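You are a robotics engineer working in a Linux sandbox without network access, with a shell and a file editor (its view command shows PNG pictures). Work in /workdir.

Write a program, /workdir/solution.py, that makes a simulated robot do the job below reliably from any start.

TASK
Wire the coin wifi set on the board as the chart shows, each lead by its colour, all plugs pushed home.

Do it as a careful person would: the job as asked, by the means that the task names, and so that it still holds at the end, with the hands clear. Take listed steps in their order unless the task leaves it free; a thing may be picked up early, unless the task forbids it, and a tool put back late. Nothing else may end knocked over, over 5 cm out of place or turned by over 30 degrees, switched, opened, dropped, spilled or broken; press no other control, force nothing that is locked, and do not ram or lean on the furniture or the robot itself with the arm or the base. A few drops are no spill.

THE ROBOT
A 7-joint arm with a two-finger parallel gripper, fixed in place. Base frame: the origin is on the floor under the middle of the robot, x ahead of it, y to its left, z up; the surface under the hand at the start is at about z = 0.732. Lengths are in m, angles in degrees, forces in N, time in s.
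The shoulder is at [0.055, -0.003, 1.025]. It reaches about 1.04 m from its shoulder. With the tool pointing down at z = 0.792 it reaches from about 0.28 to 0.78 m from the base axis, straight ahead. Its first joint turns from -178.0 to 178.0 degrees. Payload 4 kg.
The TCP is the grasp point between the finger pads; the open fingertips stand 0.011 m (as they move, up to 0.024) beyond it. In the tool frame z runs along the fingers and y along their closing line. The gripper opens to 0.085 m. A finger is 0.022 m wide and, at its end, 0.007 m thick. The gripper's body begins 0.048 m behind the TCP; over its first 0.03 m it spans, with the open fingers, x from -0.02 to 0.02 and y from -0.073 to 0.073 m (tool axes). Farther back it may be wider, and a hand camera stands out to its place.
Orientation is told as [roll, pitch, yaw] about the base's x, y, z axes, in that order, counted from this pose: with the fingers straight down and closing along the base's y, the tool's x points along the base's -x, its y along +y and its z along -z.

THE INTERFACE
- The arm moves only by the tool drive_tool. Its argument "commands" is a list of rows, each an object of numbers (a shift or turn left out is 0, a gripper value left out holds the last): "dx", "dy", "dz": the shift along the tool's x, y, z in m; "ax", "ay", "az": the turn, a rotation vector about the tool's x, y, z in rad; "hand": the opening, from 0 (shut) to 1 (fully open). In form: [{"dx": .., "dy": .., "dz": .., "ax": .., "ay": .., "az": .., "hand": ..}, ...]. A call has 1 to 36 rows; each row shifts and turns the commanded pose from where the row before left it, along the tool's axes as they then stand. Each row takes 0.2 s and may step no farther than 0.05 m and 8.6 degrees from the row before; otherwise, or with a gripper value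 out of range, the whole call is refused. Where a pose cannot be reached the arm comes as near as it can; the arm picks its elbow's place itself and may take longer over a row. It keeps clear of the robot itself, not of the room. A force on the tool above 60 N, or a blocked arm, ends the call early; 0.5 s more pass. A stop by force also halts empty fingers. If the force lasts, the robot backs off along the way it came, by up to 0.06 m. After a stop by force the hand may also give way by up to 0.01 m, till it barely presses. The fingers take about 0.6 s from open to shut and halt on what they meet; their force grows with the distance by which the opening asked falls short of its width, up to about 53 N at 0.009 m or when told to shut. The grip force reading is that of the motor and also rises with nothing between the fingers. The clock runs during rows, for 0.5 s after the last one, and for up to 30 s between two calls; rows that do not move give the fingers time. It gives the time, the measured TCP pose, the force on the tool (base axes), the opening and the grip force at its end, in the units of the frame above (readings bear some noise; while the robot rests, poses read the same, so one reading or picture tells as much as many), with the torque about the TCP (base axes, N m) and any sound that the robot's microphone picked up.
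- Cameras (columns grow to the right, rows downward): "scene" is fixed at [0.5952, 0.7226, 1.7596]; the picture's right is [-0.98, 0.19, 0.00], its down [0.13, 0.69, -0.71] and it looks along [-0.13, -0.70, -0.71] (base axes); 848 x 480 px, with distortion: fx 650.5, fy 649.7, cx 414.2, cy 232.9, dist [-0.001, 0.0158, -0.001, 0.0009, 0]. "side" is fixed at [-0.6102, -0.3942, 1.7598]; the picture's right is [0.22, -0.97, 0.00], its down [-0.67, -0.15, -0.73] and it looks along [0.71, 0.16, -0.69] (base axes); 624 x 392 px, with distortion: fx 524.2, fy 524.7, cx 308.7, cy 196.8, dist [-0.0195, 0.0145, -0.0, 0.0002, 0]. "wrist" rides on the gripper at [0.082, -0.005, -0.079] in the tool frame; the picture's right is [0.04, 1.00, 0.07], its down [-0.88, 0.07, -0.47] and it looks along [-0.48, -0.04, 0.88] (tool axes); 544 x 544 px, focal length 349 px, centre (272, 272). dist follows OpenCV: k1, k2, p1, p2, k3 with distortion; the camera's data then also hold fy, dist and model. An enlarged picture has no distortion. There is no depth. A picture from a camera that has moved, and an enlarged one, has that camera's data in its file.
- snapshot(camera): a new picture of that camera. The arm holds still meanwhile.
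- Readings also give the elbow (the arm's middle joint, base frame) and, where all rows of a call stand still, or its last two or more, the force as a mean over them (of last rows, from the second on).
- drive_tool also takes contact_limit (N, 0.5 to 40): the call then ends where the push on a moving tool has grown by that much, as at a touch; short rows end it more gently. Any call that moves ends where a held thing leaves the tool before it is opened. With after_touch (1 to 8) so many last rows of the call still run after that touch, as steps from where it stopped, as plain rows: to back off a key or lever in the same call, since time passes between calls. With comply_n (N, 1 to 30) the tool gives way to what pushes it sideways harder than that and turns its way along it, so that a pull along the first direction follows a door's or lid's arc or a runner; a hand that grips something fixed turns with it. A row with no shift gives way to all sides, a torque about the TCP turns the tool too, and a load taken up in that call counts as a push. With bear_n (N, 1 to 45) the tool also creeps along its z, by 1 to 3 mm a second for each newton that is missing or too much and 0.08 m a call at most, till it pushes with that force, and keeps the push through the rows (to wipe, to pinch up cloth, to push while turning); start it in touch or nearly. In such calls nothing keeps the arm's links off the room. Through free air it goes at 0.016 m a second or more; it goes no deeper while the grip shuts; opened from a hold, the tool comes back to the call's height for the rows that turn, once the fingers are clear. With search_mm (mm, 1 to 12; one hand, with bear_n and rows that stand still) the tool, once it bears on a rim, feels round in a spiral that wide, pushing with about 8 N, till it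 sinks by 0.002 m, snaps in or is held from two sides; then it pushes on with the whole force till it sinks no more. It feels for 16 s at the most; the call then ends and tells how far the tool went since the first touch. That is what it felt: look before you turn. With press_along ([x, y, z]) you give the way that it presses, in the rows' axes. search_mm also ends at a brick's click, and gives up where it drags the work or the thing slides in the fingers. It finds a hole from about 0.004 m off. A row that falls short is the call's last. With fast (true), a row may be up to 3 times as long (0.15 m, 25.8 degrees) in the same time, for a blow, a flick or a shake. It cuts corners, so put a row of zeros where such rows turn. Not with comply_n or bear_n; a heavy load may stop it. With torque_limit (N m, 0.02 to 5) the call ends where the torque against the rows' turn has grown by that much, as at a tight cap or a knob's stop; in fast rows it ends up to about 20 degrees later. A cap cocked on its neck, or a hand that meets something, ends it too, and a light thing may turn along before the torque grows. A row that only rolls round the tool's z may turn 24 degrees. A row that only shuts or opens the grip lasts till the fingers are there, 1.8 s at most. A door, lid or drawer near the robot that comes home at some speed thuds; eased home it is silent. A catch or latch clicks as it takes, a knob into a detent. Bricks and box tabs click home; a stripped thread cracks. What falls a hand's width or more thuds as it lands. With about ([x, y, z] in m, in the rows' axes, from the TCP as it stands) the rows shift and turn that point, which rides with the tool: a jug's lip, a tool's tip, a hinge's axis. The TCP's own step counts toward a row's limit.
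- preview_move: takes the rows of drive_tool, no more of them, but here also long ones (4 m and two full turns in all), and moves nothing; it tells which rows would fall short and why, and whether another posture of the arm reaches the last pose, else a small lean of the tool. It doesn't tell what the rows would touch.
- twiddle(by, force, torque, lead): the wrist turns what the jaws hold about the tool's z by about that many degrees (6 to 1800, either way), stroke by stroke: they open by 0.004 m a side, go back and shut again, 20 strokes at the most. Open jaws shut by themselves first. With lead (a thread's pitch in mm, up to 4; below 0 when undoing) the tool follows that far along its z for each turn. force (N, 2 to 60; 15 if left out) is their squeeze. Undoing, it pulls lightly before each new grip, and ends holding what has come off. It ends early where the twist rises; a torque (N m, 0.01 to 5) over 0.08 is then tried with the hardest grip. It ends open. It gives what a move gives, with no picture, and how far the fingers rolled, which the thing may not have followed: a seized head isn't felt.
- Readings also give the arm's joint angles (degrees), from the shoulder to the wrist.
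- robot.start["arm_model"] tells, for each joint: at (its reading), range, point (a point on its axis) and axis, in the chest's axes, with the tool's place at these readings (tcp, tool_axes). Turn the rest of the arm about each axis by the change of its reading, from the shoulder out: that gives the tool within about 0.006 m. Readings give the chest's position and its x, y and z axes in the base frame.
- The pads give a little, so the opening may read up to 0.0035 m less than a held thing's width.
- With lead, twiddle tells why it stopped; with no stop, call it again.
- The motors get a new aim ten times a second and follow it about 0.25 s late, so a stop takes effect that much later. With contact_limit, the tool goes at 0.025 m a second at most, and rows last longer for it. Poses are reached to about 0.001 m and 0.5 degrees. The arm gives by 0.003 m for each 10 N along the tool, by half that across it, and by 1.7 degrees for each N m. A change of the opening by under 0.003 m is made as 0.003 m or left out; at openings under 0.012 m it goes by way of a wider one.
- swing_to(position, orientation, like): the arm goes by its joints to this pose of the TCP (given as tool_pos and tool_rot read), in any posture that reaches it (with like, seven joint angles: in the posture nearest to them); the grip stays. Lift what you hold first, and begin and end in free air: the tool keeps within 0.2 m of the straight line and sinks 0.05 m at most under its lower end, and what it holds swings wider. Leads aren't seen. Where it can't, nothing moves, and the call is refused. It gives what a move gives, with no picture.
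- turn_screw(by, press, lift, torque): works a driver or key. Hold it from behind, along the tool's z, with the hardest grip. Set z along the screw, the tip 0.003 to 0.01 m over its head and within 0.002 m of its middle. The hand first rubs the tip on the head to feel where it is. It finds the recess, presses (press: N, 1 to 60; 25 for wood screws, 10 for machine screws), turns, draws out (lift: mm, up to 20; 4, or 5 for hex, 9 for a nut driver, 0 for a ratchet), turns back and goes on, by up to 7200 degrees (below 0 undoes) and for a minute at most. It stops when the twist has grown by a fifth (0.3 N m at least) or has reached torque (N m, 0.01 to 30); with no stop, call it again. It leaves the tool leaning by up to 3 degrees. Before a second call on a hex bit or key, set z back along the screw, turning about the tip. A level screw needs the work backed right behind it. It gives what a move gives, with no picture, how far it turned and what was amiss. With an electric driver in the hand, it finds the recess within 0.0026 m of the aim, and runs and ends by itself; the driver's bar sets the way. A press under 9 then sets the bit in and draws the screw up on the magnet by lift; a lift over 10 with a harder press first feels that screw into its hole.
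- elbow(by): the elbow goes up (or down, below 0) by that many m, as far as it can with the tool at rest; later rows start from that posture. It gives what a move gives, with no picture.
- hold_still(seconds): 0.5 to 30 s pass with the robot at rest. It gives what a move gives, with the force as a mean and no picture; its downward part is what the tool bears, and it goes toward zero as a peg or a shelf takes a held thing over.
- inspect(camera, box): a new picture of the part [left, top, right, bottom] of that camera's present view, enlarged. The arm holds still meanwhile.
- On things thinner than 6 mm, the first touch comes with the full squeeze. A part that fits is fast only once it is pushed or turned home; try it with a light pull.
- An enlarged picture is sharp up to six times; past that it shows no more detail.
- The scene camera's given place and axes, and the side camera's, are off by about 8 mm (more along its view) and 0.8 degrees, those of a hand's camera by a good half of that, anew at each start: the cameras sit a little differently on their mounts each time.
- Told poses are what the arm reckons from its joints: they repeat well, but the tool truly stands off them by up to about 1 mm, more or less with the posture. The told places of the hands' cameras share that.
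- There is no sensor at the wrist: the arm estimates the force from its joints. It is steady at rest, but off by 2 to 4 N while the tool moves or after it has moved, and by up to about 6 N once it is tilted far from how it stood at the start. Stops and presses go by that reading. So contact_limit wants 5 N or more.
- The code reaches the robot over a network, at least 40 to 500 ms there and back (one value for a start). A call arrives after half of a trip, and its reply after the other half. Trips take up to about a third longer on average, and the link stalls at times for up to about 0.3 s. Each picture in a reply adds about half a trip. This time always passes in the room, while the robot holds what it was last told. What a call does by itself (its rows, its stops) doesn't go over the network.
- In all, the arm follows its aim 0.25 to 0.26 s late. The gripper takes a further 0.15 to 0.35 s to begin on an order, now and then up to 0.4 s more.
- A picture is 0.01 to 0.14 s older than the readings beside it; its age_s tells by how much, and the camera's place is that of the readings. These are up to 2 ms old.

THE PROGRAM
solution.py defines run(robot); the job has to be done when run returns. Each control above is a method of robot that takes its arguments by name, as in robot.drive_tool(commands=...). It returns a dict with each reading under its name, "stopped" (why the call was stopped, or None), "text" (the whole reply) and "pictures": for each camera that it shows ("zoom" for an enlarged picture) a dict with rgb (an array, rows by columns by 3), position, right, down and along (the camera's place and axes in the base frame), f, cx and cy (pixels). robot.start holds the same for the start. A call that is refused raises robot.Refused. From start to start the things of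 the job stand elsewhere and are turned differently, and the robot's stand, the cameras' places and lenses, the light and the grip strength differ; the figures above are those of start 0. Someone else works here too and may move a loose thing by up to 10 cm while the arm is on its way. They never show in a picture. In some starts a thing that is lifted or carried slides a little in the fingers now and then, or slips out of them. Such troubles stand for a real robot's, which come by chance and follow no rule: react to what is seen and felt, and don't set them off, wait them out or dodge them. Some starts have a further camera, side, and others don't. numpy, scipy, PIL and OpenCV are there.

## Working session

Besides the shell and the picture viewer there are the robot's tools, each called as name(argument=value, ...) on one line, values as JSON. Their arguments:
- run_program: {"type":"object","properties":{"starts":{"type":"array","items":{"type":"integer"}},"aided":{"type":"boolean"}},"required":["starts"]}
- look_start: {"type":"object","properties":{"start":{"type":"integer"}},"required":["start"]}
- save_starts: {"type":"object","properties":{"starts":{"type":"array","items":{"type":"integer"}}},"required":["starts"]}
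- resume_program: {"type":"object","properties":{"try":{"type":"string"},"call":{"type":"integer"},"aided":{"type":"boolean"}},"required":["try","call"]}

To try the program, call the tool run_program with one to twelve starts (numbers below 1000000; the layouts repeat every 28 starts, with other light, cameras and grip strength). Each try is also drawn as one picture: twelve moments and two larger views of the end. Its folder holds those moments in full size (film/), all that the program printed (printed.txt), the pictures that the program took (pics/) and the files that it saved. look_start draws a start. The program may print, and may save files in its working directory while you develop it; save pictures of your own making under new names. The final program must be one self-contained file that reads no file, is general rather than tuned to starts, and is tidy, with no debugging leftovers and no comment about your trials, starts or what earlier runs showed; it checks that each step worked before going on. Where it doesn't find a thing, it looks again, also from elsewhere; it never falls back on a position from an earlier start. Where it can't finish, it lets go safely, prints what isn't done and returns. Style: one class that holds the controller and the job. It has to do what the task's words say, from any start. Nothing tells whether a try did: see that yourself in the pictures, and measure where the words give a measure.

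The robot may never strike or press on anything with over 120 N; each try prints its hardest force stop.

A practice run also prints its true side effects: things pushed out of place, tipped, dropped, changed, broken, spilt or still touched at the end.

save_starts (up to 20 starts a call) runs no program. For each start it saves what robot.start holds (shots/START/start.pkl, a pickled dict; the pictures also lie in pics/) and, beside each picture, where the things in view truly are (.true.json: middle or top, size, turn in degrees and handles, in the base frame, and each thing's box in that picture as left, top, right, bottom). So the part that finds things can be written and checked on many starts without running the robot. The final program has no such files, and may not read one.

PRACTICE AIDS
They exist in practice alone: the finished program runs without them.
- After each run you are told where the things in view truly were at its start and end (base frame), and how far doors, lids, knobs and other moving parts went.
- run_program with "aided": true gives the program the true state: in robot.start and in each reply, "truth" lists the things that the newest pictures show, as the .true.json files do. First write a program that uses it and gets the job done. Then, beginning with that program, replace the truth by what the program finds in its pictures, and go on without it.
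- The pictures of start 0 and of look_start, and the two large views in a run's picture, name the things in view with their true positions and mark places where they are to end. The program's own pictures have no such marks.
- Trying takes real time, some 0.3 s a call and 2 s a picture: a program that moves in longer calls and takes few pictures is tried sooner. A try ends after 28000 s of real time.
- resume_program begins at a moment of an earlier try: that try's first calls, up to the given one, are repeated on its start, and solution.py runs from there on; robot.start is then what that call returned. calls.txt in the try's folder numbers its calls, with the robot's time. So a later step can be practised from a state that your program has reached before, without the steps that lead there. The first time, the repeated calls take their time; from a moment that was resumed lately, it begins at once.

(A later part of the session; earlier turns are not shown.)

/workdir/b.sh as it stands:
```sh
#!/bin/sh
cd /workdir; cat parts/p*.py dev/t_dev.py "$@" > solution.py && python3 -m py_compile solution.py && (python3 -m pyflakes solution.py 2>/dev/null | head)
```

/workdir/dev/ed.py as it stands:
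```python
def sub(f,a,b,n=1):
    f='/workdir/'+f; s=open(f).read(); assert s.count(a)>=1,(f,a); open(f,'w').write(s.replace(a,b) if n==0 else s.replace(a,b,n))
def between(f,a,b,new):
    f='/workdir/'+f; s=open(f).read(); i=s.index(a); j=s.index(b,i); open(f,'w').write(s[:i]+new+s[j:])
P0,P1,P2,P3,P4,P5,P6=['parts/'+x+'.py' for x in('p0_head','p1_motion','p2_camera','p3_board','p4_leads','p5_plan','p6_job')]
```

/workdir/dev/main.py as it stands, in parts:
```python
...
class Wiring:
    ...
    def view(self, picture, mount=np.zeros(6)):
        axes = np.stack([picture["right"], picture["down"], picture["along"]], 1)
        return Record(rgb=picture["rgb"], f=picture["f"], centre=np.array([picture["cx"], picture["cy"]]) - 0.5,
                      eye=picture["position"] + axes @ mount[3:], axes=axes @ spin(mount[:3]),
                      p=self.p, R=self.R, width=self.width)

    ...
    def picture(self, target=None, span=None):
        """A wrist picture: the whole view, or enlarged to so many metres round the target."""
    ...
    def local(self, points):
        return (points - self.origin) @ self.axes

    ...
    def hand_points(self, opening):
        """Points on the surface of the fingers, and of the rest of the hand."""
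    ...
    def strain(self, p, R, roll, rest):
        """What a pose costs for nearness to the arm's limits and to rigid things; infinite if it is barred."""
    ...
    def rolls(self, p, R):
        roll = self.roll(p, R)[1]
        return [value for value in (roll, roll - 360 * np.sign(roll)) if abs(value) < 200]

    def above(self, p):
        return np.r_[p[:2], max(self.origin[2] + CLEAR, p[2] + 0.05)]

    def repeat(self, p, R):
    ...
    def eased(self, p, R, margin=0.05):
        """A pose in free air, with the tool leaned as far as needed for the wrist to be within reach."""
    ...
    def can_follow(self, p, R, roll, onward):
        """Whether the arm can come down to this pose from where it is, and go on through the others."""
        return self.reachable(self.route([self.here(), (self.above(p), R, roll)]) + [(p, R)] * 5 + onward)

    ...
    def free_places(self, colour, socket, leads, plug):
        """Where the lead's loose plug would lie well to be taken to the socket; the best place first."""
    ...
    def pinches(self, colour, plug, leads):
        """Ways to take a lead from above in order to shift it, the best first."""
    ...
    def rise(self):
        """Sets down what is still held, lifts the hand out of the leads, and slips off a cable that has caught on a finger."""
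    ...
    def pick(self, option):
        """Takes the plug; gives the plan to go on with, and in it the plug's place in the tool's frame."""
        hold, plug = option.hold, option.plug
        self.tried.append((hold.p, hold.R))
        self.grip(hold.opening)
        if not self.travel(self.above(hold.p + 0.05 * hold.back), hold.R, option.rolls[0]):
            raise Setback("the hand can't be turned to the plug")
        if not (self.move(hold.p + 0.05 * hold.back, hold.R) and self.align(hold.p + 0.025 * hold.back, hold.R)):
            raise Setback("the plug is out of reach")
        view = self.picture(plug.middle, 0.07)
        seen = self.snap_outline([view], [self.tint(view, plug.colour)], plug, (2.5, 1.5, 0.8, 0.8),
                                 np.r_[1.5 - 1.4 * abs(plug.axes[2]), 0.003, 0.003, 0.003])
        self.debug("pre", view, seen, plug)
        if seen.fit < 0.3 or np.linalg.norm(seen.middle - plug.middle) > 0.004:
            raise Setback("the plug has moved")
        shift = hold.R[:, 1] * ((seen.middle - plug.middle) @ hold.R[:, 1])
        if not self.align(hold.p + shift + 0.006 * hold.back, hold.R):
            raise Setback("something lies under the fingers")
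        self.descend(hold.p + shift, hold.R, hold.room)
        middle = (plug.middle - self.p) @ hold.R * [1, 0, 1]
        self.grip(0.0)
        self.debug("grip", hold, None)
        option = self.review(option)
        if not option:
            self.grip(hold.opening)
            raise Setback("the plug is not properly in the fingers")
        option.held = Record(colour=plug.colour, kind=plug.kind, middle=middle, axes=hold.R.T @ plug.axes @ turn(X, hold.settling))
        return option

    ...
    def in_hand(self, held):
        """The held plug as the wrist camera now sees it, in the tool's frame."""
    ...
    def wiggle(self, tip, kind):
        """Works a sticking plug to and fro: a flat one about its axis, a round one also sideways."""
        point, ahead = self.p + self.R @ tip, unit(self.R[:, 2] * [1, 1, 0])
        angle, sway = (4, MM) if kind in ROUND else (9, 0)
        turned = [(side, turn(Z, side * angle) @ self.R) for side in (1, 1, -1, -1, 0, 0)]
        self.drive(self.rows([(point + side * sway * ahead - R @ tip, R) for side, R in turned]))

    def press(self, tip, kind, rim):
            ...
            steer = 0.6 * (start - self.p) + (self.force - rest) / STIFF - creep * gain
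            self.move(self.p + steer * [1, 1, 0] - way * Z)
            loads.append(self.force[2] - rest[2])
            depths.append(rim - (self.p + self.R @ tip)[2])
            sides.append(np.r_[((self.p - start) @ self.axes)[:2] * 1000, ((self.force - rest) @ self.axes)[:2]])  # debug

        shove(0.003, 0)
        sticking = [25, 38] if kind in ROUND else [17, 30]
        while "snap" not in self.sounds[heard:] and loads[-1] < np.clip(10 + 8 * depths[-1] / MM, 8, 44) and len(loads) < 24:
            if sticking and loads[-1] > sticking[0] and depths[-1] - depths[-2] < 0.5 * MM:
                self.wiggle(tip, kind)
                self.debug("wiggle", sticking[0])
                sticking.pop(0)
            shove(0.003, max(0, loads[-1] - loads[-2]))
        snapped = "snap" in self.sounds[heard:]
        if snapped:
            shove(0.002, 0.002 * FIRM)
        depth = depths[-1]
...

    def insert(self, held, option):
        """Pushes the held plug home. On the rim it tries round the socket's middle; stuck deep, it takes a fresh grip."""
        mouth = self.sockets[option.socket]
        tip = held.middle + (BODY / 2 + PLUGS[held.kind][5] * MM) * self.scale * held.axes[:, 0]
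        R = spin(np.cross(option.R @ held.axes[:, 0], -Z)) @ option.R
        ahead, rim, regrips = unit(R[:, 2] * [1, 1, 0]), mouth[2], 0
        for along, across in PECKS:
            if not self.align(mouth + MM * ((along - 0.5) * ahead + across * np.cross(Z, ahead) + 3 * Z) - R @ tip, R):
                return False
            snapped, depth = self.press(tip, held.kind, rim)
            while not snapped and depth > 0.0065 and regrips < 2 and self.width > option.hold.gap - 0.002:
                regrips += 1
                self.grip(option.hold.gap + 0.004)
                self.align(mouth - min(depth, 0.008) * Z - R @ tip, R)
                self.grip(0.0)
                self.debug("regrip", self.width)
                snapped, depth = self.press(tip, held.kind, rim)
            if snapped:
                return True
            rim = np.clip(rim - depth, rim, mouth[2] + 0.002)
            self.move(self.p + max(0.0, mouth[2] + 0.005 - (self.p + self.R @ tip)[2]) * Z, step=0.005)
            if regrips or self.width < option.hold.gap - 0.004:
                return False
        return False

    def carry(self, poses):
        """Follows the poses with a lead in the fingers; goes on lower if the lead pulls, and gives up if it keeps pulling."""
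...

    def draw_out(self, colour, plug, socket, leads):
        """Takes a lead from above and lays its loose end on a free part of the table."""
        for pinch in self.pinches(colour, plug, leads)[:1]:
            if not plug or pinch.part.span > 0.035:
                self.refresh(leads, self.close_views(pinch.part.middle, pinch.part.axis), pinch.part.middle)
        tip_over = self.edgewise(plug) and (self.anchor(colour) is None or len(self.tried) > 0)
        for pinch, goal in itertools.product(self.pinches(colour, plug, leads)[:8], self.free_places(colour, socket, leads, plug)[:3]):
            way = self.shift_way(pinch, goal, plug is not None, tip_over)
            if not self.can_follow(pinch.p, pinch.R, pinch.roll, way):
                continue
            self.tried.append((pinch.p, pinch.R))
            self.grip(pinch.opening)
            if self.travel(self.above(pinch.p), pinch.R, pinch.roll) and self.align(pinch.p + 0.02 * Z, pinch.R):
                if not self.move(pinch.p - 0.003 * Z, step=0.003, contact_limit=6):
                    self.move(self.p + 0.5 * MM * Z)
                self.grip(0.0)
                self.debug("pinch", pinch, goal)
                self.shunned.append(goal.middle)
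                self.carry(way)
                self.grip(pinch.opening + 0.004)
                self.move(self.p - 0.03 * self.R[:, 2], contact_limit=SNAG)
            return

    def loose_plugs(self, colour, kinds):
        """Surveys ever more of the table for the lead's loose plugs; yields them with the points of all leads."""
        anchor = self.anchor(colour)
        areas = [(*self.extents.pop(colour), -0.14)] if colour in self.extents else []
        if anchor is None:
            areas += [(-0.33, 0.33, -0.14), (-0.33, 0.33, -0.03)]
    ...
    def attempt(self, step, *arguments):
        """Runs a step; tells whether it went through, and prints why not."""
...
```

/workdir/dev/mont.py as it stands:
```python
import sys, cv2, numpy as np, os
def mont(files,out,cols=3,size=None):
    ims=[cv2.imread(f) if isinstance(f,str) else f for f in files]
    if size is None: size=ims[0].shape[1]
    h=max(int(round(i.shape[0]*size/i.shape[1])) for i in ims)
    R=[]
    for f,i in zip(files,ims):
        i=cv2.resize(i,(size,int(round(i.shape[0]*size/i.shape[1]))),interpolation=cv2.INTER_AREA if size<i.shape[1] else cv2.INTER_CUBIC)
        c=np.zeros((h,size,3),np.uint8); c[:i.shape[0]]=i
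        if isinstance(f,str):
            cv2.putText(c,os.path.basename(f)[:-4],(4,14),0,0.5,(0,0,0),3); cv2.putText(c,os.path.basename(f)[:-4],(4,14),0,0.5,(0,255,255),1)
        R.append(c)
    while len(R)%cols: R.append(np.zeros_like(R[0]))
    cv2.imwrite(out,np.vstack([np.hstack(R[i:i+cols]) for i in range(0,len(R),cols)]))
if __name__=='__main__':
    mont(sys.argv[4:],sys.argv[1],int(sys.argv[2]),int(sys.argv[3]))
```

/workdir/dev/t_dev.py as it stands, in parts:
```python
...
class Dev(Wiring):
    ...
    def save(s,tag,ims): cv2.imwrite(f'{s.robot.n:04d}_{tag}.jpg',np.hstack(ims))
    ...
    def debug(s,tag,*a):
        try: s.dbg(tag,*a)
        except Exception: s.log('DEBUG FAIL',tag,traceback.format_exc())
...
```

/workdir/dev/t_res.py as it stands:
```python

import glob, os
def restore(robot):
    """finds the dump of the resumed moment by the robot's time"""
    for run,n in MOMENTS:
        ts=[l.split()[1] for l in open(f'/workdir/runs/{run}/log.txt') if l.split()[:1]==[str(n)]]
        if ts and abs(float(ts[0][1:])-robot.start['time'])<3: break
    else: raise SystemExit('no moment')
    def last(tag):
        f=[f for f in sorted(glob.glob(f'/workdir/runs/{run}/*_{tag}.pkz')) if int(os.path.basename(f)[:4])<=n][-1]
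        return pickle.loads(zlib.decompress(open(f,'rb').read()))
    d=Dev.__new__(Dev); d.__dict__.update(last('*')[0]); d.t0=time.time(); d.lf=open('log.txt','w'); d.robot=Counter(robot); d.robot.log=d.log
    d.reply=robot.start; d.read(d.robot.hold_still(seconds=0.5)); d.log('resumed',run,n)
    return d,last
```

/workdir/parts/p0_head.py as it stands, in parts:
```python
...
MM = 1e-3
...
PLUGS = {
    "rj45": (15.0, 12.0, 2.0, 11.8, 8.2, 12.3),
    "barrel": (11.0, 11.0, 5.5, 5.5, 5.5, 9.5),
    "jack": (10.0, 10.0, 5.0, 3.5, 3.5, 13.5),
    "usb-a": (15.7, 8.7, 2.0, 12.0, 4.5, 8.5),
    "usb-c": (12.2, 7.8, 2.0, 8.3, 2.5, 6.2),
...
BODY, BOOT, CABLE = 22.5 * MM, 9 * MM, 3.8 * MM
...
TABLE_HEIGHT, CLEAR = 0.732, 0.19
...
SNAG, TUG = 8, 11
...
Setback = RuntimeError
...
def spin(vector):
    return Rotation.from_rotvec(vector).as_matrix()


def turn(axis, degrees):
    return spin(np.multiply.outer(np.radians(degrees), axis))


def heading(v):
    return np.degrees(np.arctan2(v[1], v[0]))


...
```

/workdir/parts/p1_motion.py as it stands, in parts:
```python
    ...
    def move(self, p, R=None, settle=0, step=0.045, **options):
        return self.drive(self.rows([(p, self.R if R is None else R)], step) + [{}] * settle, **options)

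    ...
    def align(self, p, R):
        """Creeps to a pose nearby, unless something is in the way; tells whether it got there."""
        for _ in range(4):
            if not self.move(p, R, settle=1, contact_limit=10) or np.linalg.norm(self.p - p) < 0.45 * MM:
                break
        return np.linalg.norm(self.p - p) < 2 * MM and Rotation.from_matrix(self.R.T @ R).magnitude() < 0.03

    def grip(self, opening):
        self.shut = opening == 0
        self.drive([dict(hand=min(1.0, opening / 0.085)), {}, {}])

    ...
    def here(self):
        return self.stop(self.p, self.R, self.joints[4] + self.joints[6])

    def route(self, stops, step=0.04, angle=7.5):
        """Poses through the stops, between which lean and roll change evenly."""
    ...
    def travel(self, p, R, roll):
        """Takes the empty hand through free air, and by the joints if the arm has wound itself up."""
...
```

```bash
cd /workdir; mkdir -p old/v4 && cp parts/* old/v4/; ./sm 017; ./lg 017_start66 230 420 200 | cut -c1-170
```

```text
65: WH WH RE RE OR OR GR GR PU PU YE YE BL bl:awk@873 BL check 976 t1672 END 14 wall 1823 cpu 101
66: WH wh:grip@164 wh:grip@214 wh:grip@255 WH re:awk@362 re:awk@411 re:awk@452 re:awk@509 re:awk@559 OR OR GR gr:awk@793 GR PU PU ye:under@1033 ye:awk@1107 ye:under@1155 YE YE re:awk@1326 re:awk@1374 re:awk@1406 re:awk@1463 re:awk@1504 re:awk@1561 re:awk@1602 re:awk@1660 re:awk@1701 re:awk@1758 re:awk@1799 re:awk@1857 re:awk@1898 re:awk@1955 re:awk@1996 re:awk@2053 re:awk@2094 re:awk@2151 re:awk@2192 re:awk@2249 BL BL 2387 t2690 END 12 wall 2703 cpu 286
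67: WH WH re:awk@238 RE RE OR OR GR tug@600 tug@602 gr:caught@608 GR PU PU YE YE tug@959 bl:awk@964 BL bl:awk@1085 BL check 1192 t2242 END 14 wall 2278 cpu 125
69: WH WH RE RE OR OR GR gr:awk@556 gr:noin@781 GR PU PU YE YE2 BL BL refused@1245 check 1268 t1759 END 14 wall 2103 cpu 89
70: WH2 WH RE RE OR or:awk@412 OR GR GR PU PU YE ye:noin@858 refused@884 refused@890 ye:turn@893 ye:awk@936 ye:moved@967 YE BL bl:awk@1127 tug@1174 bl:slip@1177 BL check 1281 t1996 END 14 wall 2296 cpu 140
75: WH WH RE RE OR stop@426 or:noin@448 or:awk@559 OR GR gr:grip@721 GR PU PU YE ye:noin@1053 stop@1278 stop@1310 stop@1345 stop@1380 stop@1414 ye:noin@1428 ye:awk@1488 YE BL BL check 1705 t2248 END 14 wall 2724 cpu 115
77: WH WH RE RE OR OR GR GR PU PU YE YE BL bl:awk@954 BL check 1075 t1877 END 14 wall 1979 cpu 101
236 measure white usb-c [-0.7 -105.5 11.8] yaw -85 pitch -30 roll -11 fit 0.63 
237 plan controller 5V 41 cost 1.35 slant 60 clutter 0.0 open 21 room 11.5 rolls [13 -1.2] swerve 0 n 20 cam B yz -0.19
246 pre 0.44 [0.1 -0.2 0 ]
253 grip w 13.7 gap 11.9 dp [0.2 0.7 0.1] [1.3 2 -0.2]
255 SETBACK white the plug is not properly in the fingers
268 survey 3 white usb-c [0.5 -106.3 11.4] yaw -83 pitch -29 score 0.98 | white usb-c [48.2 -78.8 15.2] yaw -167 pitch 62 score 0.78 | white usb-c [-7.1 -70.7 27.3] yaw 1
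277 measure white usb-c [-0.7 -105.8 11.8] yaw -84 pitch -25 roll -29 fit 0.63 
286 measure white usb-c [-0.7 -105.8 11.7] yaw -86 pitch -28 roll -20 fit 0.64 
287 plan controller 5V 41 cost 2.71 slant 45 clutter 0.0 open 21 room 7.2 rolls [20.2 -1.2] swerve 0 n 21 cam B yz -0.34
293 pre 0.58 [0.1 -0.2 0.1]
300 grip w 12.9 gap 11.9 dp [-0.4 -0.2 -0.3] [-0.2 2.2 1.3]
303 hand 0.48 w 12.3 [0 0.3 0.3] [-0 -0.7 0 ] [6 46 -8 109 -17 -20 18.] [-1.5 0.5 -0.8]
314 wiggle 17
319 heard drive_tool snap
319 wiggle 30
327 press -1.3:0 -0.3:3 0.3:5 0.5:8 0.9:12 1.1:15 2.1:16 2.1:20 3.3:22 3.3:25 3.3:29 3.6:32 6.9:29 6.9:32 top [-0.7 0.7 -1.3 1.3] end [-0.6 1.8 -2 5.9] 1
330 SEATED white
343 survey 3 red barrel [-52.9 -78.6 7.4] yaw 1 pitch -2 score 0.99 | red barrel [-316.7 -80.3 6.8] yaw -180 pitch 2 score 0.99 | red barrel [-86.7 -83.7 5.9] yaw -165 pi
352 measure red barrel [-316.6 -80.3 5.8] yaw -179 pitch 1 roll -1 fit 0.67 
352 plan router 12V 0 NONE best 9.0
352 plan supply 12VA 0 NONE best 9.0
361 measure red barrel [-53.9 -78.1 6.4] yaw 0 pitch 1 roll -8 fit 0.74 
361 plan router 12V 0 NONE best 9.0
361 plan supply 12VA 0 NONE best 9.0
362 SETBACK red its plug did not lie so that it could be taken
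391 survey 7 red barrel [-53 -78.4 7.1] yaw 0 pitch 3 score 0.99 | red barrel [-316.1 -80.5 6.7] yaw 180 pitch -3 score 0.98 | red barrel [-109.8 -84.5 4.7] yaw -168 pitc
401 measure red barrel [-316.6 -80.3 5.3] yaw -179 pitch 0 roll -6 fit 0.76 
401 plan router 12V 0 NONE best 9.0
401 plan supply 12VA 0 NONE best 9.0
410 measure red barrel [-53.8 -78.1 6.6] yaw 0 pitch 1 roll 9 fit 0.80 
410 plan router 12V 0 NONE best 9.0
410 plan supply 12VA 0 NONE best 9.0
411 SETBACK red its plug did not lie so that it could be taken
```

View /workdir/runs/017_start66/film.png

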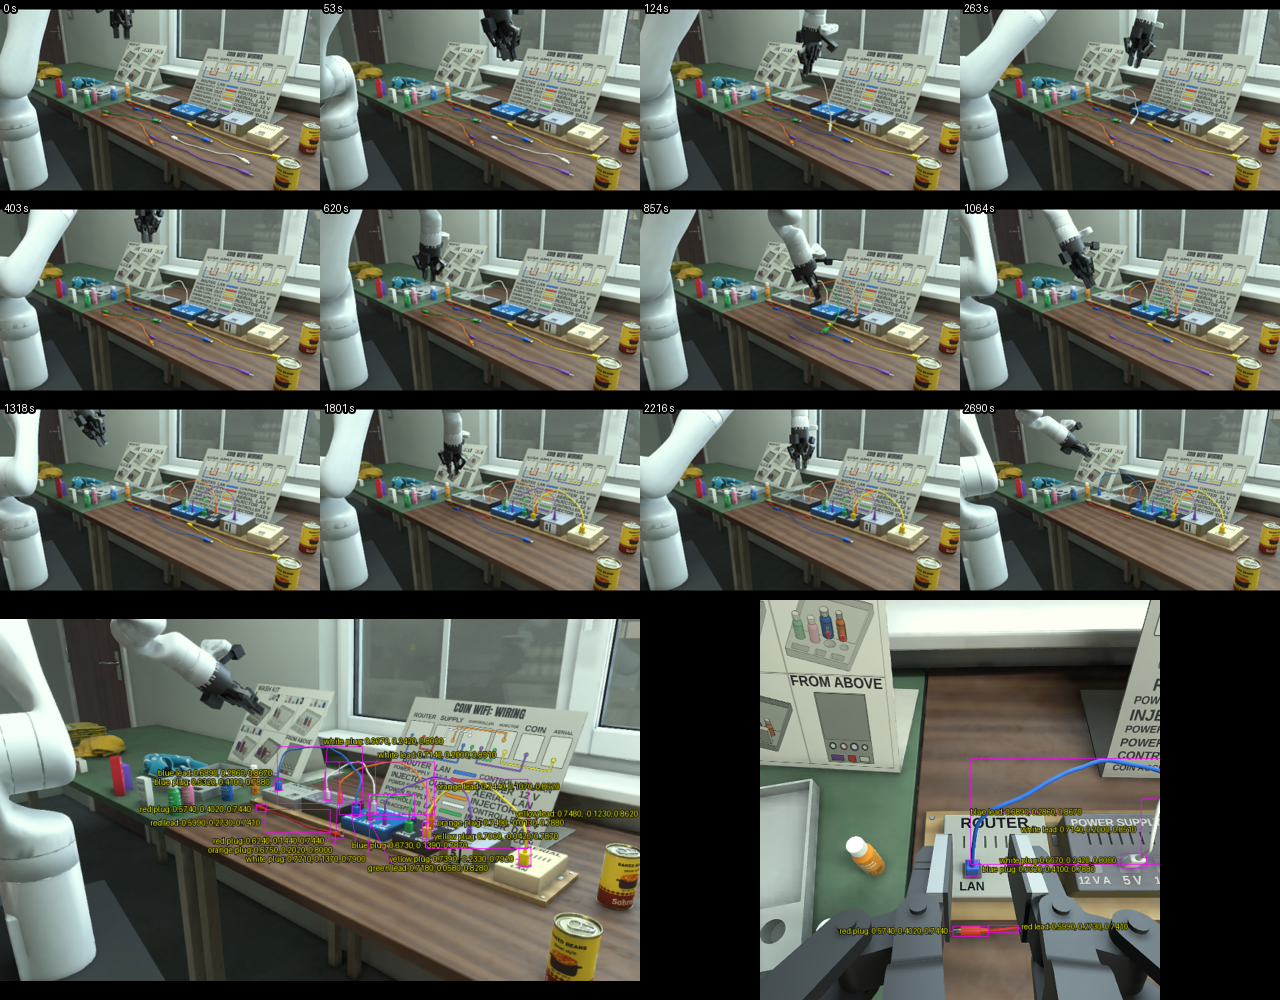

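```bash
cd /workdir && ./lg 017_start75 380 450 260 | grep -v survey; ./lg 017_start75 950 1430 260 | grep -v -E "survey|wiggle"; ./lg 017_start75 1490 1560 260 | grep -v -E "survey|wiggle"
```

```text
385 pre 0.79 [-0.2 0.1 -0 ]
392 grip w 10.9 gap 11.1 dp [-0.3 0.8 -0.2] [1.6 1.2 -1 ]
396 hand 0.28 w 10.9 [-0 0.1 -0.3] [0 0.1 0.2] [-87 52 -31 113 -6 -25 36.] [-0.1 -1.8 -0.1]
406 press -4.0:4 -3.9:7 -4.0:10 top [0.2 1.2 -0.5 3.1] end [0.3 1.1 0.4 2.1] 2
422 wiggle 25
426 STOP drive_tool  1: the force on the tool passed its limit at 60 N [-87.6, 55.5, -31.2, 115.0, -3.6, -31.2, 36.1]
441 press -0.9:3 -0.1:4 13.1:-5 13.2:2 13.2:8 13.2:12 13.2:18 13.1:22 13.1:26 13.1:29 13.0:34 12.9:38 top [-0.6 -4.6 -3.2 -21.5] end [-0.3 -1.2 -3.3 -12 ] 1
448 SETBACK orange the plug did not go in
954 hand 0.69 w 14.8 [-0.1 -0.2 -1 ] [-0 -0.5 -0 ] [-105 59 -47 122 -11 -34 56.] [-0.9 -1.8 -1.6]
967 heard drive_tool snap
971 press 1.2:-1 2.5:2 4.5:3 6.0:6 6.8:10 7.2:14 9.1:15 11.8:18 11.9:20 top [0.4 0.1 0.8 -0 ] end [0.4 0.7 1.8 2.3] 2
974 SEATED yellow
996 measure yellow rj45 [296.7 -193.5 8.6] yaw -34 pitch -11 roll 2 fit 0.70 
997 plan aerial LAN 58 cost 0.05 slant 45 clutter 0.0 open 24 room 4.3 rolls [89.2 31.7] swerve 0 n 28 cam B yz 0.04
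1005 pre 0.69 [-0.7 0 -0 ]
1012 grip w 14.8 gap 15.1 dp [0.9 -0 -0.2] [-0.9 -1.1 -0.5]
1016 hand 0.57 w 14.8 [0.1 0 -0.3] [-0 -0.5 0 ] [-117 58 -42 96 -5 3 59.] [0.7 -2.1 -2 ]
1046 press 1.5:-1 4.5:-1 8.2:-1 10.3:0 13.4:-0 15.6:1 15.6:6 15.5:9 15.6:14 15.5:18 15.4:20 15.5:24 15.4:28 15.4:32 15.5:38 15.4:42 15.3:44 top [0.6 -1.5 -0.3 -4.3] end [-3.3 2 1.6 -2.6] 2
1053 SETBACK yellow the plug did not go in
1087 measure yellow rj45 [392 12.5 25.8] yaw -4 pitch -58 roll -1 fit 0.69 
1088 plan aerial LAN 6 cost 1.38 slant 33 clutter 0.0 open 27 room 9.1 rolls [106.6 31.6] swerve 0 n 28 cam B yz 0.14
1098 pre 0.58 [0 -0.3 0.1]
1105 grip w 17.6 gap 17.9 dp [-0.2 0.3 0.3] [-1.2 -1.4 -1.1]
1105 rolled -16.151095170736212
1110 hand 0.55 w 17.6 [-0.1 -0.5 0.1] [0 1.4 0.1] [-88 46 -7 94 -34 12 52.] [-0.5 -2.9 -1.3]
1130 press 1.0:1 1.1:4 1.1:8 1.1:12 1.1:14 1.1:17 1.8:20 1.9:23 1.8:26 top [-0.4 0.1 -4.8 -1.1] end [0.2 1.1 -0.9 1.4] 2
1152 press 1.6:0 2.0:4 1.9:7 2.0:11 2.0:15 1.9:18 2.2:18 2.2:22 2.2:26 2.2:28 top [-0.1 -0.4 -2.3 -1.4] end [0.3 0.6 1.1 0.7] 3
1166 press 0.6:5 0.6:6 0.6:10 0.6:14 0.6:17 top [0 -0.7 -0.4 -3.2] end [0.3 0.6 0.1 0.9] -0
1182 press 0.8:1 0.9:6 0.8:9 0.8:12 0.8:16 0.8:20 top [-0 -0.8 -2.2 -5 ] end [-0.7 1 0.1 0.9] 1
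1200 press 0.9:2 0.9:6 1.0:10 0.9:14 1.0:17 0.9:17 0.9:23 top [0.1 -0.2 -1.3 -3.7] end [0.3 0.3 1.6 -0.5] 1
1218 press 1.2:1 1.3:5 1.3:7 1.2:11 1.1:14 1.3:18 1.7:19 1.6:22 1.8:25 top [0.3 -0.4 -2.9 -3.1] end [0.3 0.5 1.9 0.1] 2
1252 press 2.3:0 3.1:3 3.0:6 3.1:10 3.0:12 2.9:16 2.9:19 3.9:21 3.9:23 3.8:26 3.8:30 3.7:32 14.9:27 14.9:32 14.9:34 14.9:39 14.9:43 14.9:46 top [-0.9 -2.2 -3.9 -8.3] end [0.3 -0.8 -0.4 -5.9] 3
1278 STOP drive_tool  1: the arm was blocked (hand on something outside) [-92.3, 48.9, -14.4, 96.4, -28.7, 3.1, 50.9]
1287 press 1.3:0 5.0:0 7.0:1 10.7:0 13.1:1 13.5:5 13.7:9 13.7:11 13.7:14 13.7:18 14.1:18 14.1:24 14.2:25 14.6:29 14.6:32 15.0:35 15.0:38 top [0.6 1.6 0.6 4.5] end [0.3 0.7 3.4 0.9] 2
1310 STOP drive_tool  1: the arm was blocked (hand on something outside) [-91.4, 49.1, -13.6, 95.5, -25.0, 3.9, 47.1]
1319 press 1.3:1 4.5:3 7.8:2 10.9:3 13.4:3 15.3:5 15.3:9 15.3:12 15.3:16 15.2:19 15.2:20 15.1:23 15.1:26 15.1:30 15.0:33 14.9:37 14.7:40 top [1.2 0.5 1.4 1.3] end [-0.2 0.6 1.3 0 ] 0
1345 STOP drive_tool  1: the arm was blocked (hand on something outside) [-92.8, 49.1, -14.7, 95.7, -22.0, 4.1, 44.5]
1353 press 1.2:1 4.6:-0 7.7:-0 11.0:-0 13.9:-1 14.8:3 14.8:6 14.8:10 14.8:13 14.7:16 14.7:19 14.9:21 14.9:24 14.8:27 14.7:31 14.8:35 15.0:38 top [0.6 0.4 -1.4 0.9] end [0.3 -0.1 2.1 -0.9] 2
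1380 STOP drive_tool  1: the arm was blocked (hand on something outside) [-92.5, 49.0, -15.0, 96.6, -18.8, 2.5, 40.9]
1387 press 1.0:-0 4.1:1 7.2:0 10.2:-0 13.5:0 15.0:3 15.0:6 15.0:9 15.0:14 14.9:16 14.9:20 14.8:21 14.8:25 14.8:28 14.7:30 14.7:34 14.6:38 14.7:40 top [0.6 -0.2 -0.1 -0.2] end [-1 0.8 -0.2 -2.1] 2
1414 STOP drive_tool  1: the arm was blocked (hand on something outside) [-92.5, 49.3, -14.9, 95.8, -15.2, 2.9, 38.1]
1421 press 2.0:2 4.9:2 7.9:2 11.4:2 14.3:1 15.2:3 15.3:7 15.2:10 15.2:13 15.2:17 15.1:20 15.0:23 14.9:26 14.8:29 14.9:33 14.8:35 14.7:39 14.6:42 top [0.4 -0.2 -1.1 -2.5] end [0.3 -0.1 0.7 -0.8] 2
1428 REACH row 4 (row 4: joint 4 at its end; short by 0.031 m and 0.0 degrees) [-82.0, 73.8, -13.0, 2.2, 8.7, 96.9, 107.2]
1428 SETBACK yellow the plug did not go in
1510 measure yellow rj45 [167 -181.7 10.3] yaw -138 pitch -12 roll -9 fit 0.67 
1511 plan aerial LAN 26 cost 0.06 slant 45 clutter 0.0 open 24 room 4.1 rolls [-20.2 31.7] swerve 0 n 23 cam B yz -0.16
1520 pre 0.76 [-0.5 0.4 -0 ]
1527 grip w 14.8 gap 15.1 dp [0.3 0.3 0.3] [-0.6 -0.2 -1.8]
1530 hand 0.47 w 14.8 [0 -0.2 -0.2] [-0 -1.1 0 ] [-116 58 -41 96 -24 4 77.] [-1.2 -3.1 -2.2]
1540 heard drive_tool snap
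1542 press 1.4:3 3.3:2 5.9:3 7.6:4 11.1:4 11.7:6 top [-0.3 -0.2 -1.1 0.6] end [-0.4 0.1 -0.6 0.3] 1
1545 SEATED yellow
```

```bash
cd /workdir && ./lg 017_start69 557 850 200 | grep -v -E "survey|wiggle"; ./lg 017_start70 800 970 220 | grep -v -E "survey|wiggle"
```

```text
578 measure green rj45 [-53.8 -185.7 9.4] yaw -140 pitch -8 roll -30 fit 0.86 
579 plan injector DATA 56 cost 0.85 slant 51 clutter 0.0 open 26 room 0.9 rolls [-49.8 9.7] swerve 0 n 25 cam B yz -0.26
587 pre 0.84 [-0.1 -0.5 -0 ]
594 grip w 16.8 gap 16.9 dp [0.8 0.1 -1 ] [0.7 -1.2 -0.4]
594 rolled -15.020841630364401
598 hand 0.74 w 16.4 [-0.1 -0.5 -0.2] [-0 -0.6 -0.1] [-22 47 27 129 6 -43 -26.] [-1.9 0.3 2.6]
616 press 1.4:1 1.6:6 1.7:10 1.7:15 1.8:19 2.1:19 2.1:24 2.1:29 top [0.4 -1.3 0.1 -6.3] end [0.2 0.2 1 -1.7] 0
630 press 0.6:2 0.6:6 0.6:10 0.8:14 0.9:19 top [0.1 -1.4 -1.1 -6.6] end [-0.1 -0.6 -0.3 -4.2] 2
651 press 1.1:0 2.1:5 2.0:8 2.0:13 2.1:17 2.2:18 2.2:22 2.2:26 2.2:30 top [0.3 -0.9 1.9 -3.7] end [0.4 0.6 1.2 -1.3] 2
661 press 0.4:3 0.5:8 0.5:12 0.4:16 top [0.1 -0.6 0.3 -2.1] end [-0.1 0.1 0.4 0.2] 2
677 press 1.8:1 2.1:6 2.1:10 1.8:13 1.9:18 1.9:22 1.9:26 top [-0.2 -0.6 -0.9 -3.7] end [0 0.1 0.4 -1.2] 2
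697 press 1.1:0 2.1:4 2.2:7 2.2:12 2.2:16 2.1:20 2.2:24 2.1:28 top [0.4 -0.2 1.4 -0.4] end [0.2 0.5 1.8 2.1] 1
709 press 0.4:2 0.5:6 0.4:11 0.4:14 top [0.1 -0.2 -0.5 -1.2] end [0.1 0.6 0.2 1.1] 2
720 press 0.5:2 0.5:7 0.6:11 0.5:14 0.5:19 top [-0.1 -0.7 0.2 -2.1] end [0.1 0.4 -0.8 -0.2] 2
732 press 0.6:4 0.6:9 0.6:12 0.6:16 top [-0.3 -0.7 -0.4 -3.2] end [0 0 -0.6 0.5] 3
742 press 0.4:2 0.4:7 0.4:11 0.3:15 top [-0.2 -0.5 -1.3 -2.4] end [-0.1 0.2 -0.6 -0.1] 2
754 press 0.7:3 0.7:7 0.7:11 0.7:16 top [0.1 -0.7 0.6 -3.2] end [0.3 0.1 -0 -1.4] 2
775 press 0.3:0 2.1:4 2.1:10 2.2:12 2.2:16 2.2:20 2.5:24 2.5:29 2.4:33 top [-0.8 -1.1 -4.1 -3.6] end [-0.5 0.7 -3.5 0.3] 2
781 SETBACK green the plug did not go in
803 measure green rj45 [-22.9 -156.2 10.6] yaw -154 pitch -12 roll 62 fit 0.88 
804 plan injector DATA 42 cost 1.63 slant 42 clutter 0.0 open 27 room 2.2 rolls [-58.3 -41 ] swerve -49 n 24 cam B yz -0.25
813 pre 0.89 [0.4 0.1 0.4]
817 grip w 17.8 gap 18.2 dp [0.2 0.1 -1.4] [-1.8 -2.8 -1.5]
820 hand 0.77 w 17.8 [0.1 0.2 -0 ] [0 -0 -0.1] [0 50 41 108 35 10 -96.] [-1.6 -2.5 2.8]
832 heard drive_tool snap
836 press 1.6:1 3.1:5 4.2:8 7.2:8 7.7:13 8.5:16 12.5:14 12.5:17 top [0 0.3 0.5 2.9] end [0.2 0.9 -0.7 2 ] -2
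839 SEATED green
800 heard drive_tool snap
803 press 1.7:0 4.4:2 5.9:3 7.5:5 10.6:5 12.1:8 12.0:10 top [-0.3 0.1 -2 0.8] end [-0.5 0.4 1 0.4] 1
806 SEATED yellow
828 measure yellow rj45 [243.6 -138.2 10.7] yaw -136 pitch -16 roll 2 fit 0.79 
829 plan aerial LAN 15 cost 0.70 slant 63 clutter 0.4 open 24 room 8.4 rolls [-14.4 34.9] swerve 0 n 27 cam B yz 0.04
838 pre 0.82 [-0.2 -0.3 -0 ]
845 grip w 14.4 gap 15.0 dp [0 0.2 0.9] [1.5 -1.6 -0.8]
849 elbow [-122.7, 80.5, -60.5, 84.5, -47.6, 3.0, 125.3] [-108.3, 66.0, -27.3, 85.0, -97.8, 29.3, 152.9]
850 hand 0.18 w 14.4 [0.1 -0.4 0.1] [0 -0.1 0 ] [-108 66 -27 85 -98 29 153.] [-1.3 6.6 11.3]
855 REACH row 1 [-68.7, 67.6, 16.8, 40.6, -15.5, 84.3, -8.1]
855 elbow [-61.3, 70.8, 44.0, 41.2, -39.6, 89.1, 0.9] [-68.7, 67.6, 16.8, 40.6, -15.5, 84.3, -8.1]
858 SETBACK yellow the plug did not go in
880 measure yellow rj45 [237.3 -150.8 12.9] yaw -125 pitch -17 roll 70 fit 0.87 
881 plan aerial LAN 2 cost 3.31 slant 63 clutter 0.2 open 28 room -1.2 rolls [16 -0.1] swerve -34 n 26 cam B yz -0.68
884 REFUSED swing_to it found no way there; nothing moved
885 REACH row 5 (row 5: joint 6 at its end; short by 0.004 m and 2.0 degrees) [-94.2, 79.8, -45.3, 4.0, 7.0, 118.4, 16.9]
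886 REACH row 1 [-94.2, 79.8, -45.3, 4.0, 7.1, 118.4, 16.9]
886 elbow [-94.2, 79.8, -45.3, 4.0, 7.0, 118.4, 16.9] [-94.2, 79.8, -45.3, 4.0, 7.1, 118.4, 16.9]
887 REACH row 1 [-94.2, 79.8, -45.3, 4.0, 7.1, 118.4, 16.9]
887 elbow [-94.2, 79.8, -45.3, 4.0, 7.1, 118.4, 16.9] [-94.2, 79.8, -45.3, 4.0, 7.1, 118.4, 16.9]
888 REACH row 1 [-94.2, 79.8, -45.3, 4.0, 7.1, 118.4, 16.9]
888 elbow [-94.2, 79.8, -45.3, 4.0, 7.1, 118.4, 16.9] [-94.2, 79.8, -45.3, 4.0, 7.1, 118.4, 16.9]
890 REFUSED swing_to it found no way there; nothing moved
891 REACH row 1 (row 1: joint 6 at its end; short by 0.004 m and 2.0 degrees) [-94.5, 79.4, -45.4, 5.4, 7.0, 117.7, 16.7]
892 REACH row 1 [-94.6, 78.9, -38.4, 6.1, 0.3, 117.3, 17.1]
892 elbow [-94.5, 79.4, -45.4, 5.4, 7.0, 117.7, 16.7] [-94.6, 78.9, -38.4, 6.1, 0.3, 117.3, 17.1]
893 REACH row 1 (row 1: joint 6 at its end; short by 0.027 m and 0.0 degrees) [-94.2, 78.9, -38.5, 4.6, 0.2, 118.6, 16.8]
893 SETBACK yellow the hand can't be turned to the plug
915 measure yellow rj45 [237.3 -150.8 13.3] yaw -125 pitch -17 roll 70 fit 0.89 
915 plan aerial LAN 4 NONE best 4.6
931 pinch cost 0.8 w 2.4 [259.6 -102.8 34.7] span 0.057 goal [-19.2 -195.7 8 ] -170 2.0
936 SETBACK yellow its plug did not lie so that it could be taken
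958 measure yellow rj45 [-29.5 -243.6 6.1] yaw -125 pitch 1 roll -1 fit 0.83 
959 plan aerial LAN 10 cost 0.68 slant 54 clutter 0.6 open 24 room 0.7 rolls [-25.7 34.8] swerve 0 n 32 cam B yz -0.02
966 pre 0.29 [0.1 0.1 -0 ]
967 SETBACK yellow the plug has moved
```

```bash
cd /workdir && for r in runs/01[57]_*; do grep -A8 " rolled " $r/log.txt | grep -E "rolled|hand|SEATED|SETBACK|press" | awk -v r=${r#runs/} '{if($3=="rolled")printf "\n%s %s rolled %.0f:",r,$1,$4; else if($3=="hand") printf " w %s",$6; else printf " %s",$3}'; done; echo; python3 dev/mont.py pics/a.png 4 420 runs/017_start75/0396_hand.jpg runs/017_start75/1016_hand.jpg runs/017_start75/1098_pre.jpg runs/017_start75/1110_hand.jpg runs/017_start69/0587_pre.jpg runs/017_start69/0598_hand.jpg runs/017_start70/0850_hand.jpg runs/017_start70/0966_pre.jpg
```

```text
015_start15 671 rolled -26: w 18.5 press SEATED
015_start7 451 rolled 90: w 14.8 press press
017_start69 594 rolled -15: w 16.4 press press press press
017_start75 1105 rolled -16: w 17.6 press press press press
```

View /workdir/pics/a.png

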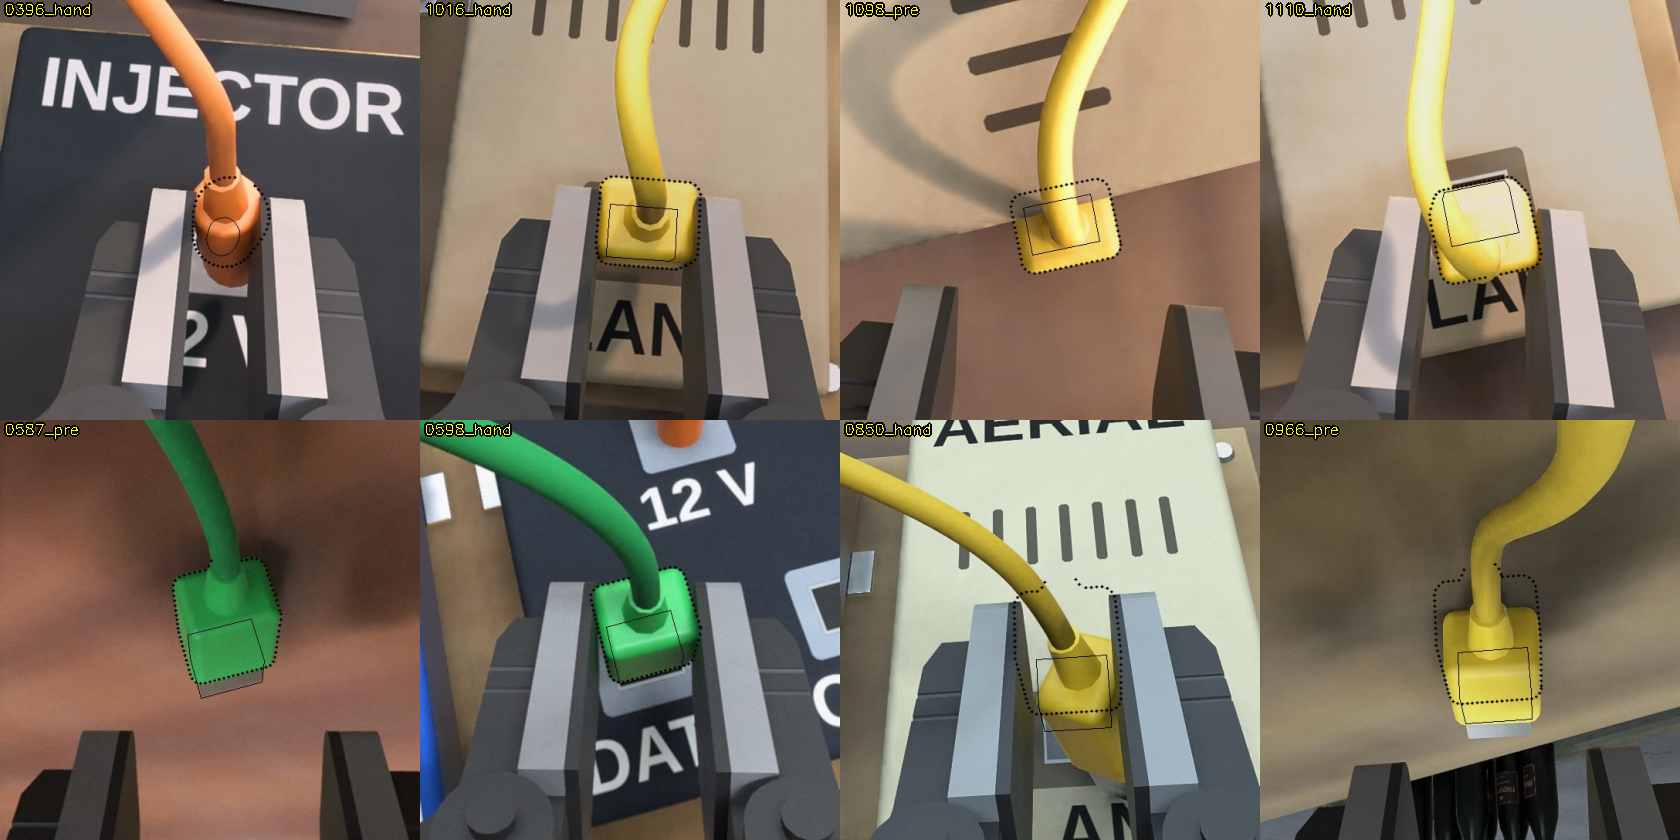

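```bash
cd /workdir && sed -n '598,603p;615,617p' runs/017_start69/calls.txt | cut -c1-400; ls runs/017_start69 | grep -v -E "^[0-9]"
```

```text
598 863.0 s inspect
599 864.2 s drive_tool
600 865.2 s drive_tool
601 866.2 s drive_tool
602 867.0 s drive_tool
603 867.7 s drive_tool
615 879.1 s drive_tool
616 879.9 s drive_tool
617 880.8 s drive_tool
calls.txt
film
film.png
log.txt
out.txt
pics
printed.txt
solution.py
```

```bash
cd /workdir && cat > dev/x4.py <<'E'
MOMENTS=[('017_start69',598),('017_start75',1110)]
def run(robot):
    s,last=restore(robot)
    o=last('plan')[1][3]; v,plug,held=last('hand')[1]; o.R=s.R
    held=s.in_hand(held); mouth=s.sockets[o.socket]
    tip = held.middle + (BODY / 2 + PLUGS[held.kind][5] * MM) * s.scale * held.axes[:, 0]
    R = spin(np.cross(o.R @ held.axes[:, 0], -Z)) @ o.R
    print('yaw of plug', heading(R@held.axes[:,1]@s.axes), 'w',s.width)
    s.align(mouth+0.003*Z-R@tip,R)
    def st(t): print(t,f'd {(mouth[2]-(s.p+s.R@tip)[2])*1000:.1f} w {s.width*1000:.1f} yaw {heading(s.R@held.axes[:,1]@s.axes):.0f}',s.force@s.axes)
    def pic(t): s.save(t,[s.picture(mouth,0.06).rgb[:,:,::-1]])
    pic('a')
    for k in range(4): s.move(s.p-0.003*Z); st('push')
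    pic('b')
    point=s.p+s.R@tip; R0=s.R
    for a in (5,10,15,20,10,0,-5,-10,-15,-20):
        R=turn(Z,a)@R0; s.move(s.p+s.R@tip-R@tip,R,settle=1); st(a)
        if a in(20,-20): pic('c')
        if (mouth[2]-(s.p+s.R@tip)[2])>0.004: break
    pic('d')
E
./b.sh dev/t_res.py dev/x4.py
```

```text
(no output)
```

resume_program(try="017_start69", call=598)

```text
start 69: the program ran to its end; ended at 873 s after 14 calls; force stops 0; side effects: wifi green lead a is still touched; picture: runs/018_start69/film.png
truly, at the start (base frame, m): blue lead middle [0.496, -0.235, 0.738]; blue plug middle [0.643, -0.062, 0.741], turned -42.0 degrees; blue plug middle [0.361, -0.416, 0.741], turned 142.0 degrees; red lead middle [0.575, -0.148, 0.739]; red plug middle [0.616, -0.025, 0.74], turned -9.0 degrees; red plug middle [0.517, -0.266, 0.74], turned 149.0 degrees; yellow lead middle [0.321, -0.503, 0.738]; yellow plug middle [0.435, -0.368, 0.741], turned -40.0 degrees; yellow plug middle [0.207, -0.639, 0.741], turned 140.0 degrees; orange lead middle [0.505, -0.132, 0.738]; orange plug middle [0.586, 0.03, 0.74], turned -17.0 degrees; orange plug middle [0.403, -0.283, 0.74], turned 159.0 degrees; white lead middle [0.335, -0.403, 0.738]; white plug middle [0.377, -0.289, 0.739], turned 6.0 degrees; white plug middle [0.237, -0.481, 0.739], turned 108.0 degrees; green lead middle [0.496, -0.078, 0.738]
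truly, at the end (base frame, m): blue lead middle [0.496, -0.235, 0.738]; blue plug middle [0.643, -0.062, 0.741], turned -42.0 degrees; blue plug middle [0.361, -0.416, 0.741], turned 142.0 degrees; red lead middle [0.698, -0.178, 0.851]; red plug middle [0.692, -0.14, 0.786], turned 68.0 degrees; red plug middle [0.654, -0.199, 0.796], turned 48.0 degrees; yellow lead middle [0.321, -0.503, 0.738]; yellow plug middle [0.435, -0.368, 0.741], turned -40.0 degrees; yellow plug middle [0.207, -0.639, 0.741], turned 140.0 degrees; orange lead middle [0.589, -0.379, 0.848]; orange plug middle [0.607, -0.263, 0.796], turned 66.0 degrees; orange plug middle [0.501, -0.465, 0.784], turned 64.0 degrees; white lead middle [0.632, -0.296, 0.848]; white plug middle [0.63, -0.231, 0.796], turned 54.0 degrees; white plug middle [0.59, -0.342, 0.786], turned 56.0 degrees; green lead middle [0.514, -0.382, 0.854]
yaw of plug -0.14339498405985335 w 0.0164
push d 0.0 w 16.4 yaw -0 [ 2.1 -1.4  0.4]
push d 1.9 w 16.4 yaw -0 [ 2.1 -1.6  3. ]
push d 2.9 w 16.4 yaw -0 [ 1.8 -2.9  7.2]
push d 5.0 w 16.4 yaw -0 [ 3.2 -1.4  8.8]
5 d 6.9 w 15.7 yaw 5 [ 1.5 -1.7  6.3]
```

```bash
cd /workdir/dev && python3 - <<'E'
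from ed import *
sub(P5,'''    def above(self, p):
        return np.r_[p[:2], max(self.origin[2] + CLEAR, p[2] + 0.05)]
''','''    def above(self, p, R, roll):
        """The stop in free air from which the hand comes down to a pose."""
        return self.stop(*self.eased(np.r_[p[:2], max(self.origin[2] + CLEAR, p[2] + 0.05)], R, 0.02), roll)
''')
sub(P5,'''self.route([self.here(), (self.above(p), R, roll)])''','''self.route([self.here(), self.above(p, R, roll)])''')
sub(P6,'''self.travel(self.above(hold.p + 0.05 * hold.back), hold.R, option.rolls[0])''','''self.travel(*self.above(hold.p + 0.05 * hold.back, hold.R, option.rolls[0]))''')
sub(P6,'''            self.grip(pinch.opening)
            if self.travel(self.above(pinch.p), pinch.R, pinch.roll) and self.align(pinch.p + 0.02 * Z, pinch.R):
                if not self.move(pinch.p - 0.003 * Z, step=0.003, contact_limit=6):
                    self.move(self.p + 0.5 * MM * Z)
                self.grip(0.0)
                self.debug("pinch", pinch, goal)
                self.shunned.append(goal.middle)
                self.carry(way)
                self.grip(pinch.opening + 0.004)
                self.move(self.p - 0.03 * self.R[:, 2], contact_limit=SNAG)
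            return
''','''            self.shunned.append(goal.middle)
            self.touch_down(pinch.p, pinch.R, pinch.roll, pinch.opening)
            self.grip(0.0)
            self.debug("pinch", pinch, goal)
            self.carry(way)
            self.grip(pinch.opening + 0.004)
            self.move(self.p - 0.03 * self.R[:, 2], contact_limit=SNAG)
            return
        if plug:
            self.rake(plug)
''')
sub(P6,'''        for pinch, goal in itertools.product(self.pinches(colour, plug, leads)[:8], self.free_places(colour, socket, leads, plug)[:3]):
''','''        pinches = [pinch for pinch in self.pinches(colour, plug, leads) if not plug or pinch.cost < 6]
        for pinch, goal in itertools.product(pinches[:8], self.free_places(colour, socket, leads, plug)[:3]):
''')
sub(P6,'''    def draw_out(self, colour''','''    def touch_down(self, p, R, roll, opening):
        """Brings the fingers straight down to a pose, or onto what lies there."""
        self.grip(opening)
        if not (self.travel(*self.above(p, R, roll)) and self.align(p + 0.02 * Z, R)):
            raise Setback("the lead is out of reach")
        if not self.move(p - 0.003 * Z, step=0.003, contact_limit=6):
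            self.move(self.p + 0.5 * MM * Z)

    def rake(self, plug):
        """Draws a plug that the fingers can't get round away from the board, with an edge of their shut tips."""
        out, rest = -self.axes[:, 1], self.hand_points(0.0)[1]
        tilted = self.axes @ turn(X, 35)
        p = plug.middle - 0.004 * out + tilted @ [0, 0.0056, 0.0235]
        stops = [self.stop(p, tilted * [way, -way, -1]) for way in (1, -1)]
        for stop in sorted((stop for stop in stops if self.strain(*stop, rest) < 6), key=lambda stop: abs(stop[2]))[:1]:
            self.touch_down(*stop, 0.0)
            self.debug("rake", self.local(self.p - tilted @ [0, 0.0056, 0.0235]) * 1000, self.force)
            for shift in (0.005 * out - 0.002 * Z, 0.04 * out, 0.03 * Z):
                self.move(self.p + shift, step=0.004, contact_limit=12)
                self.debug("raked", self.local(self.p - tilted @ [0, 0.0056, 0.0235]) * 1000, self.force)
            self.grip(0.025)

    def draw_out(self, colour''')
sub(P6,'''for side, R in turned]))''','''for side, R in turned]), contact_limit=15)''')
sub(P6,'''        while "snap" not in self.sounds[heard:] and loads[-1] < np.clip(10 + 8 * depths[-1] / MM, 8, 44) and len(loads) < 24:
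''','''        full = PLUGS[kind][5] * self.scale + 2
        limits = (-0.25, 4.25, full, full + 0.6), (8, 44, 44, 16)
        while "snap" not in self.sounds[heard:] and loads[-1] < np.interp(depths[-1] / MM, *limits) and len(loads) < 24:
''')
sub(P6,'''            rim = np.clip(rim - depth, rim, mouth[2] + 0.002)
            self.move(self.p + max(0.0, mouth[2] + 0.005 - (self.p + self.R @ tip)[2]) * Z, step=0.005)
            if regrips or self.width < option.hold.gap - 0.004:
                return False
''','''            self.move(self.p + max(0.002, mouth[2] + 0.005 - (self.p + self.R @ tip)[2]) * Z, step=0.005)
            if regrips or self.width <= option.hold.gap - 0.002:
                return False
            if rim - depth < mouth[2] + 0.0022:
                rim = max(rim, rim - depth)
            elif not self.sweep(mouth - R @ tip, R):
                return False
''')
sub(P6,'''    def insert(self, held, option):''','''    def sweep(self, p, R):
        """Wipes over the socket from the front with the plug's tip, to push off a cable that lies on it."""
        return all(self.align(p + self.axes @ [0, y, z] * MM, R) for y, z in ((-16, 8), (-16, 0.8), (16, 0.8), (0, 6)))

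    def insert(self, held, option):''')
E
cd .. && cat > dev/x5.py <<'E'
MOMENTS=[('017_start66',361)]
def run(robot):
    s,last=restore(robot); s.sc=s.view(robot.snapshot(camera='scene')['pictures']['scene'])
    p,so,L,o=last('plan')[1]
    s.draw_out('red',p,so,L); s.rise()
    for k in range(4):
        done=s.attempt(s.connect,'red',3+0.6*k); s.rise(); s.debug(*(("seated",'red') if done else ("setback",'red',s.why)))
        if done: break
E
./b.sh dev/t_res.py dev/x5.py
```

```text
(no output)
```

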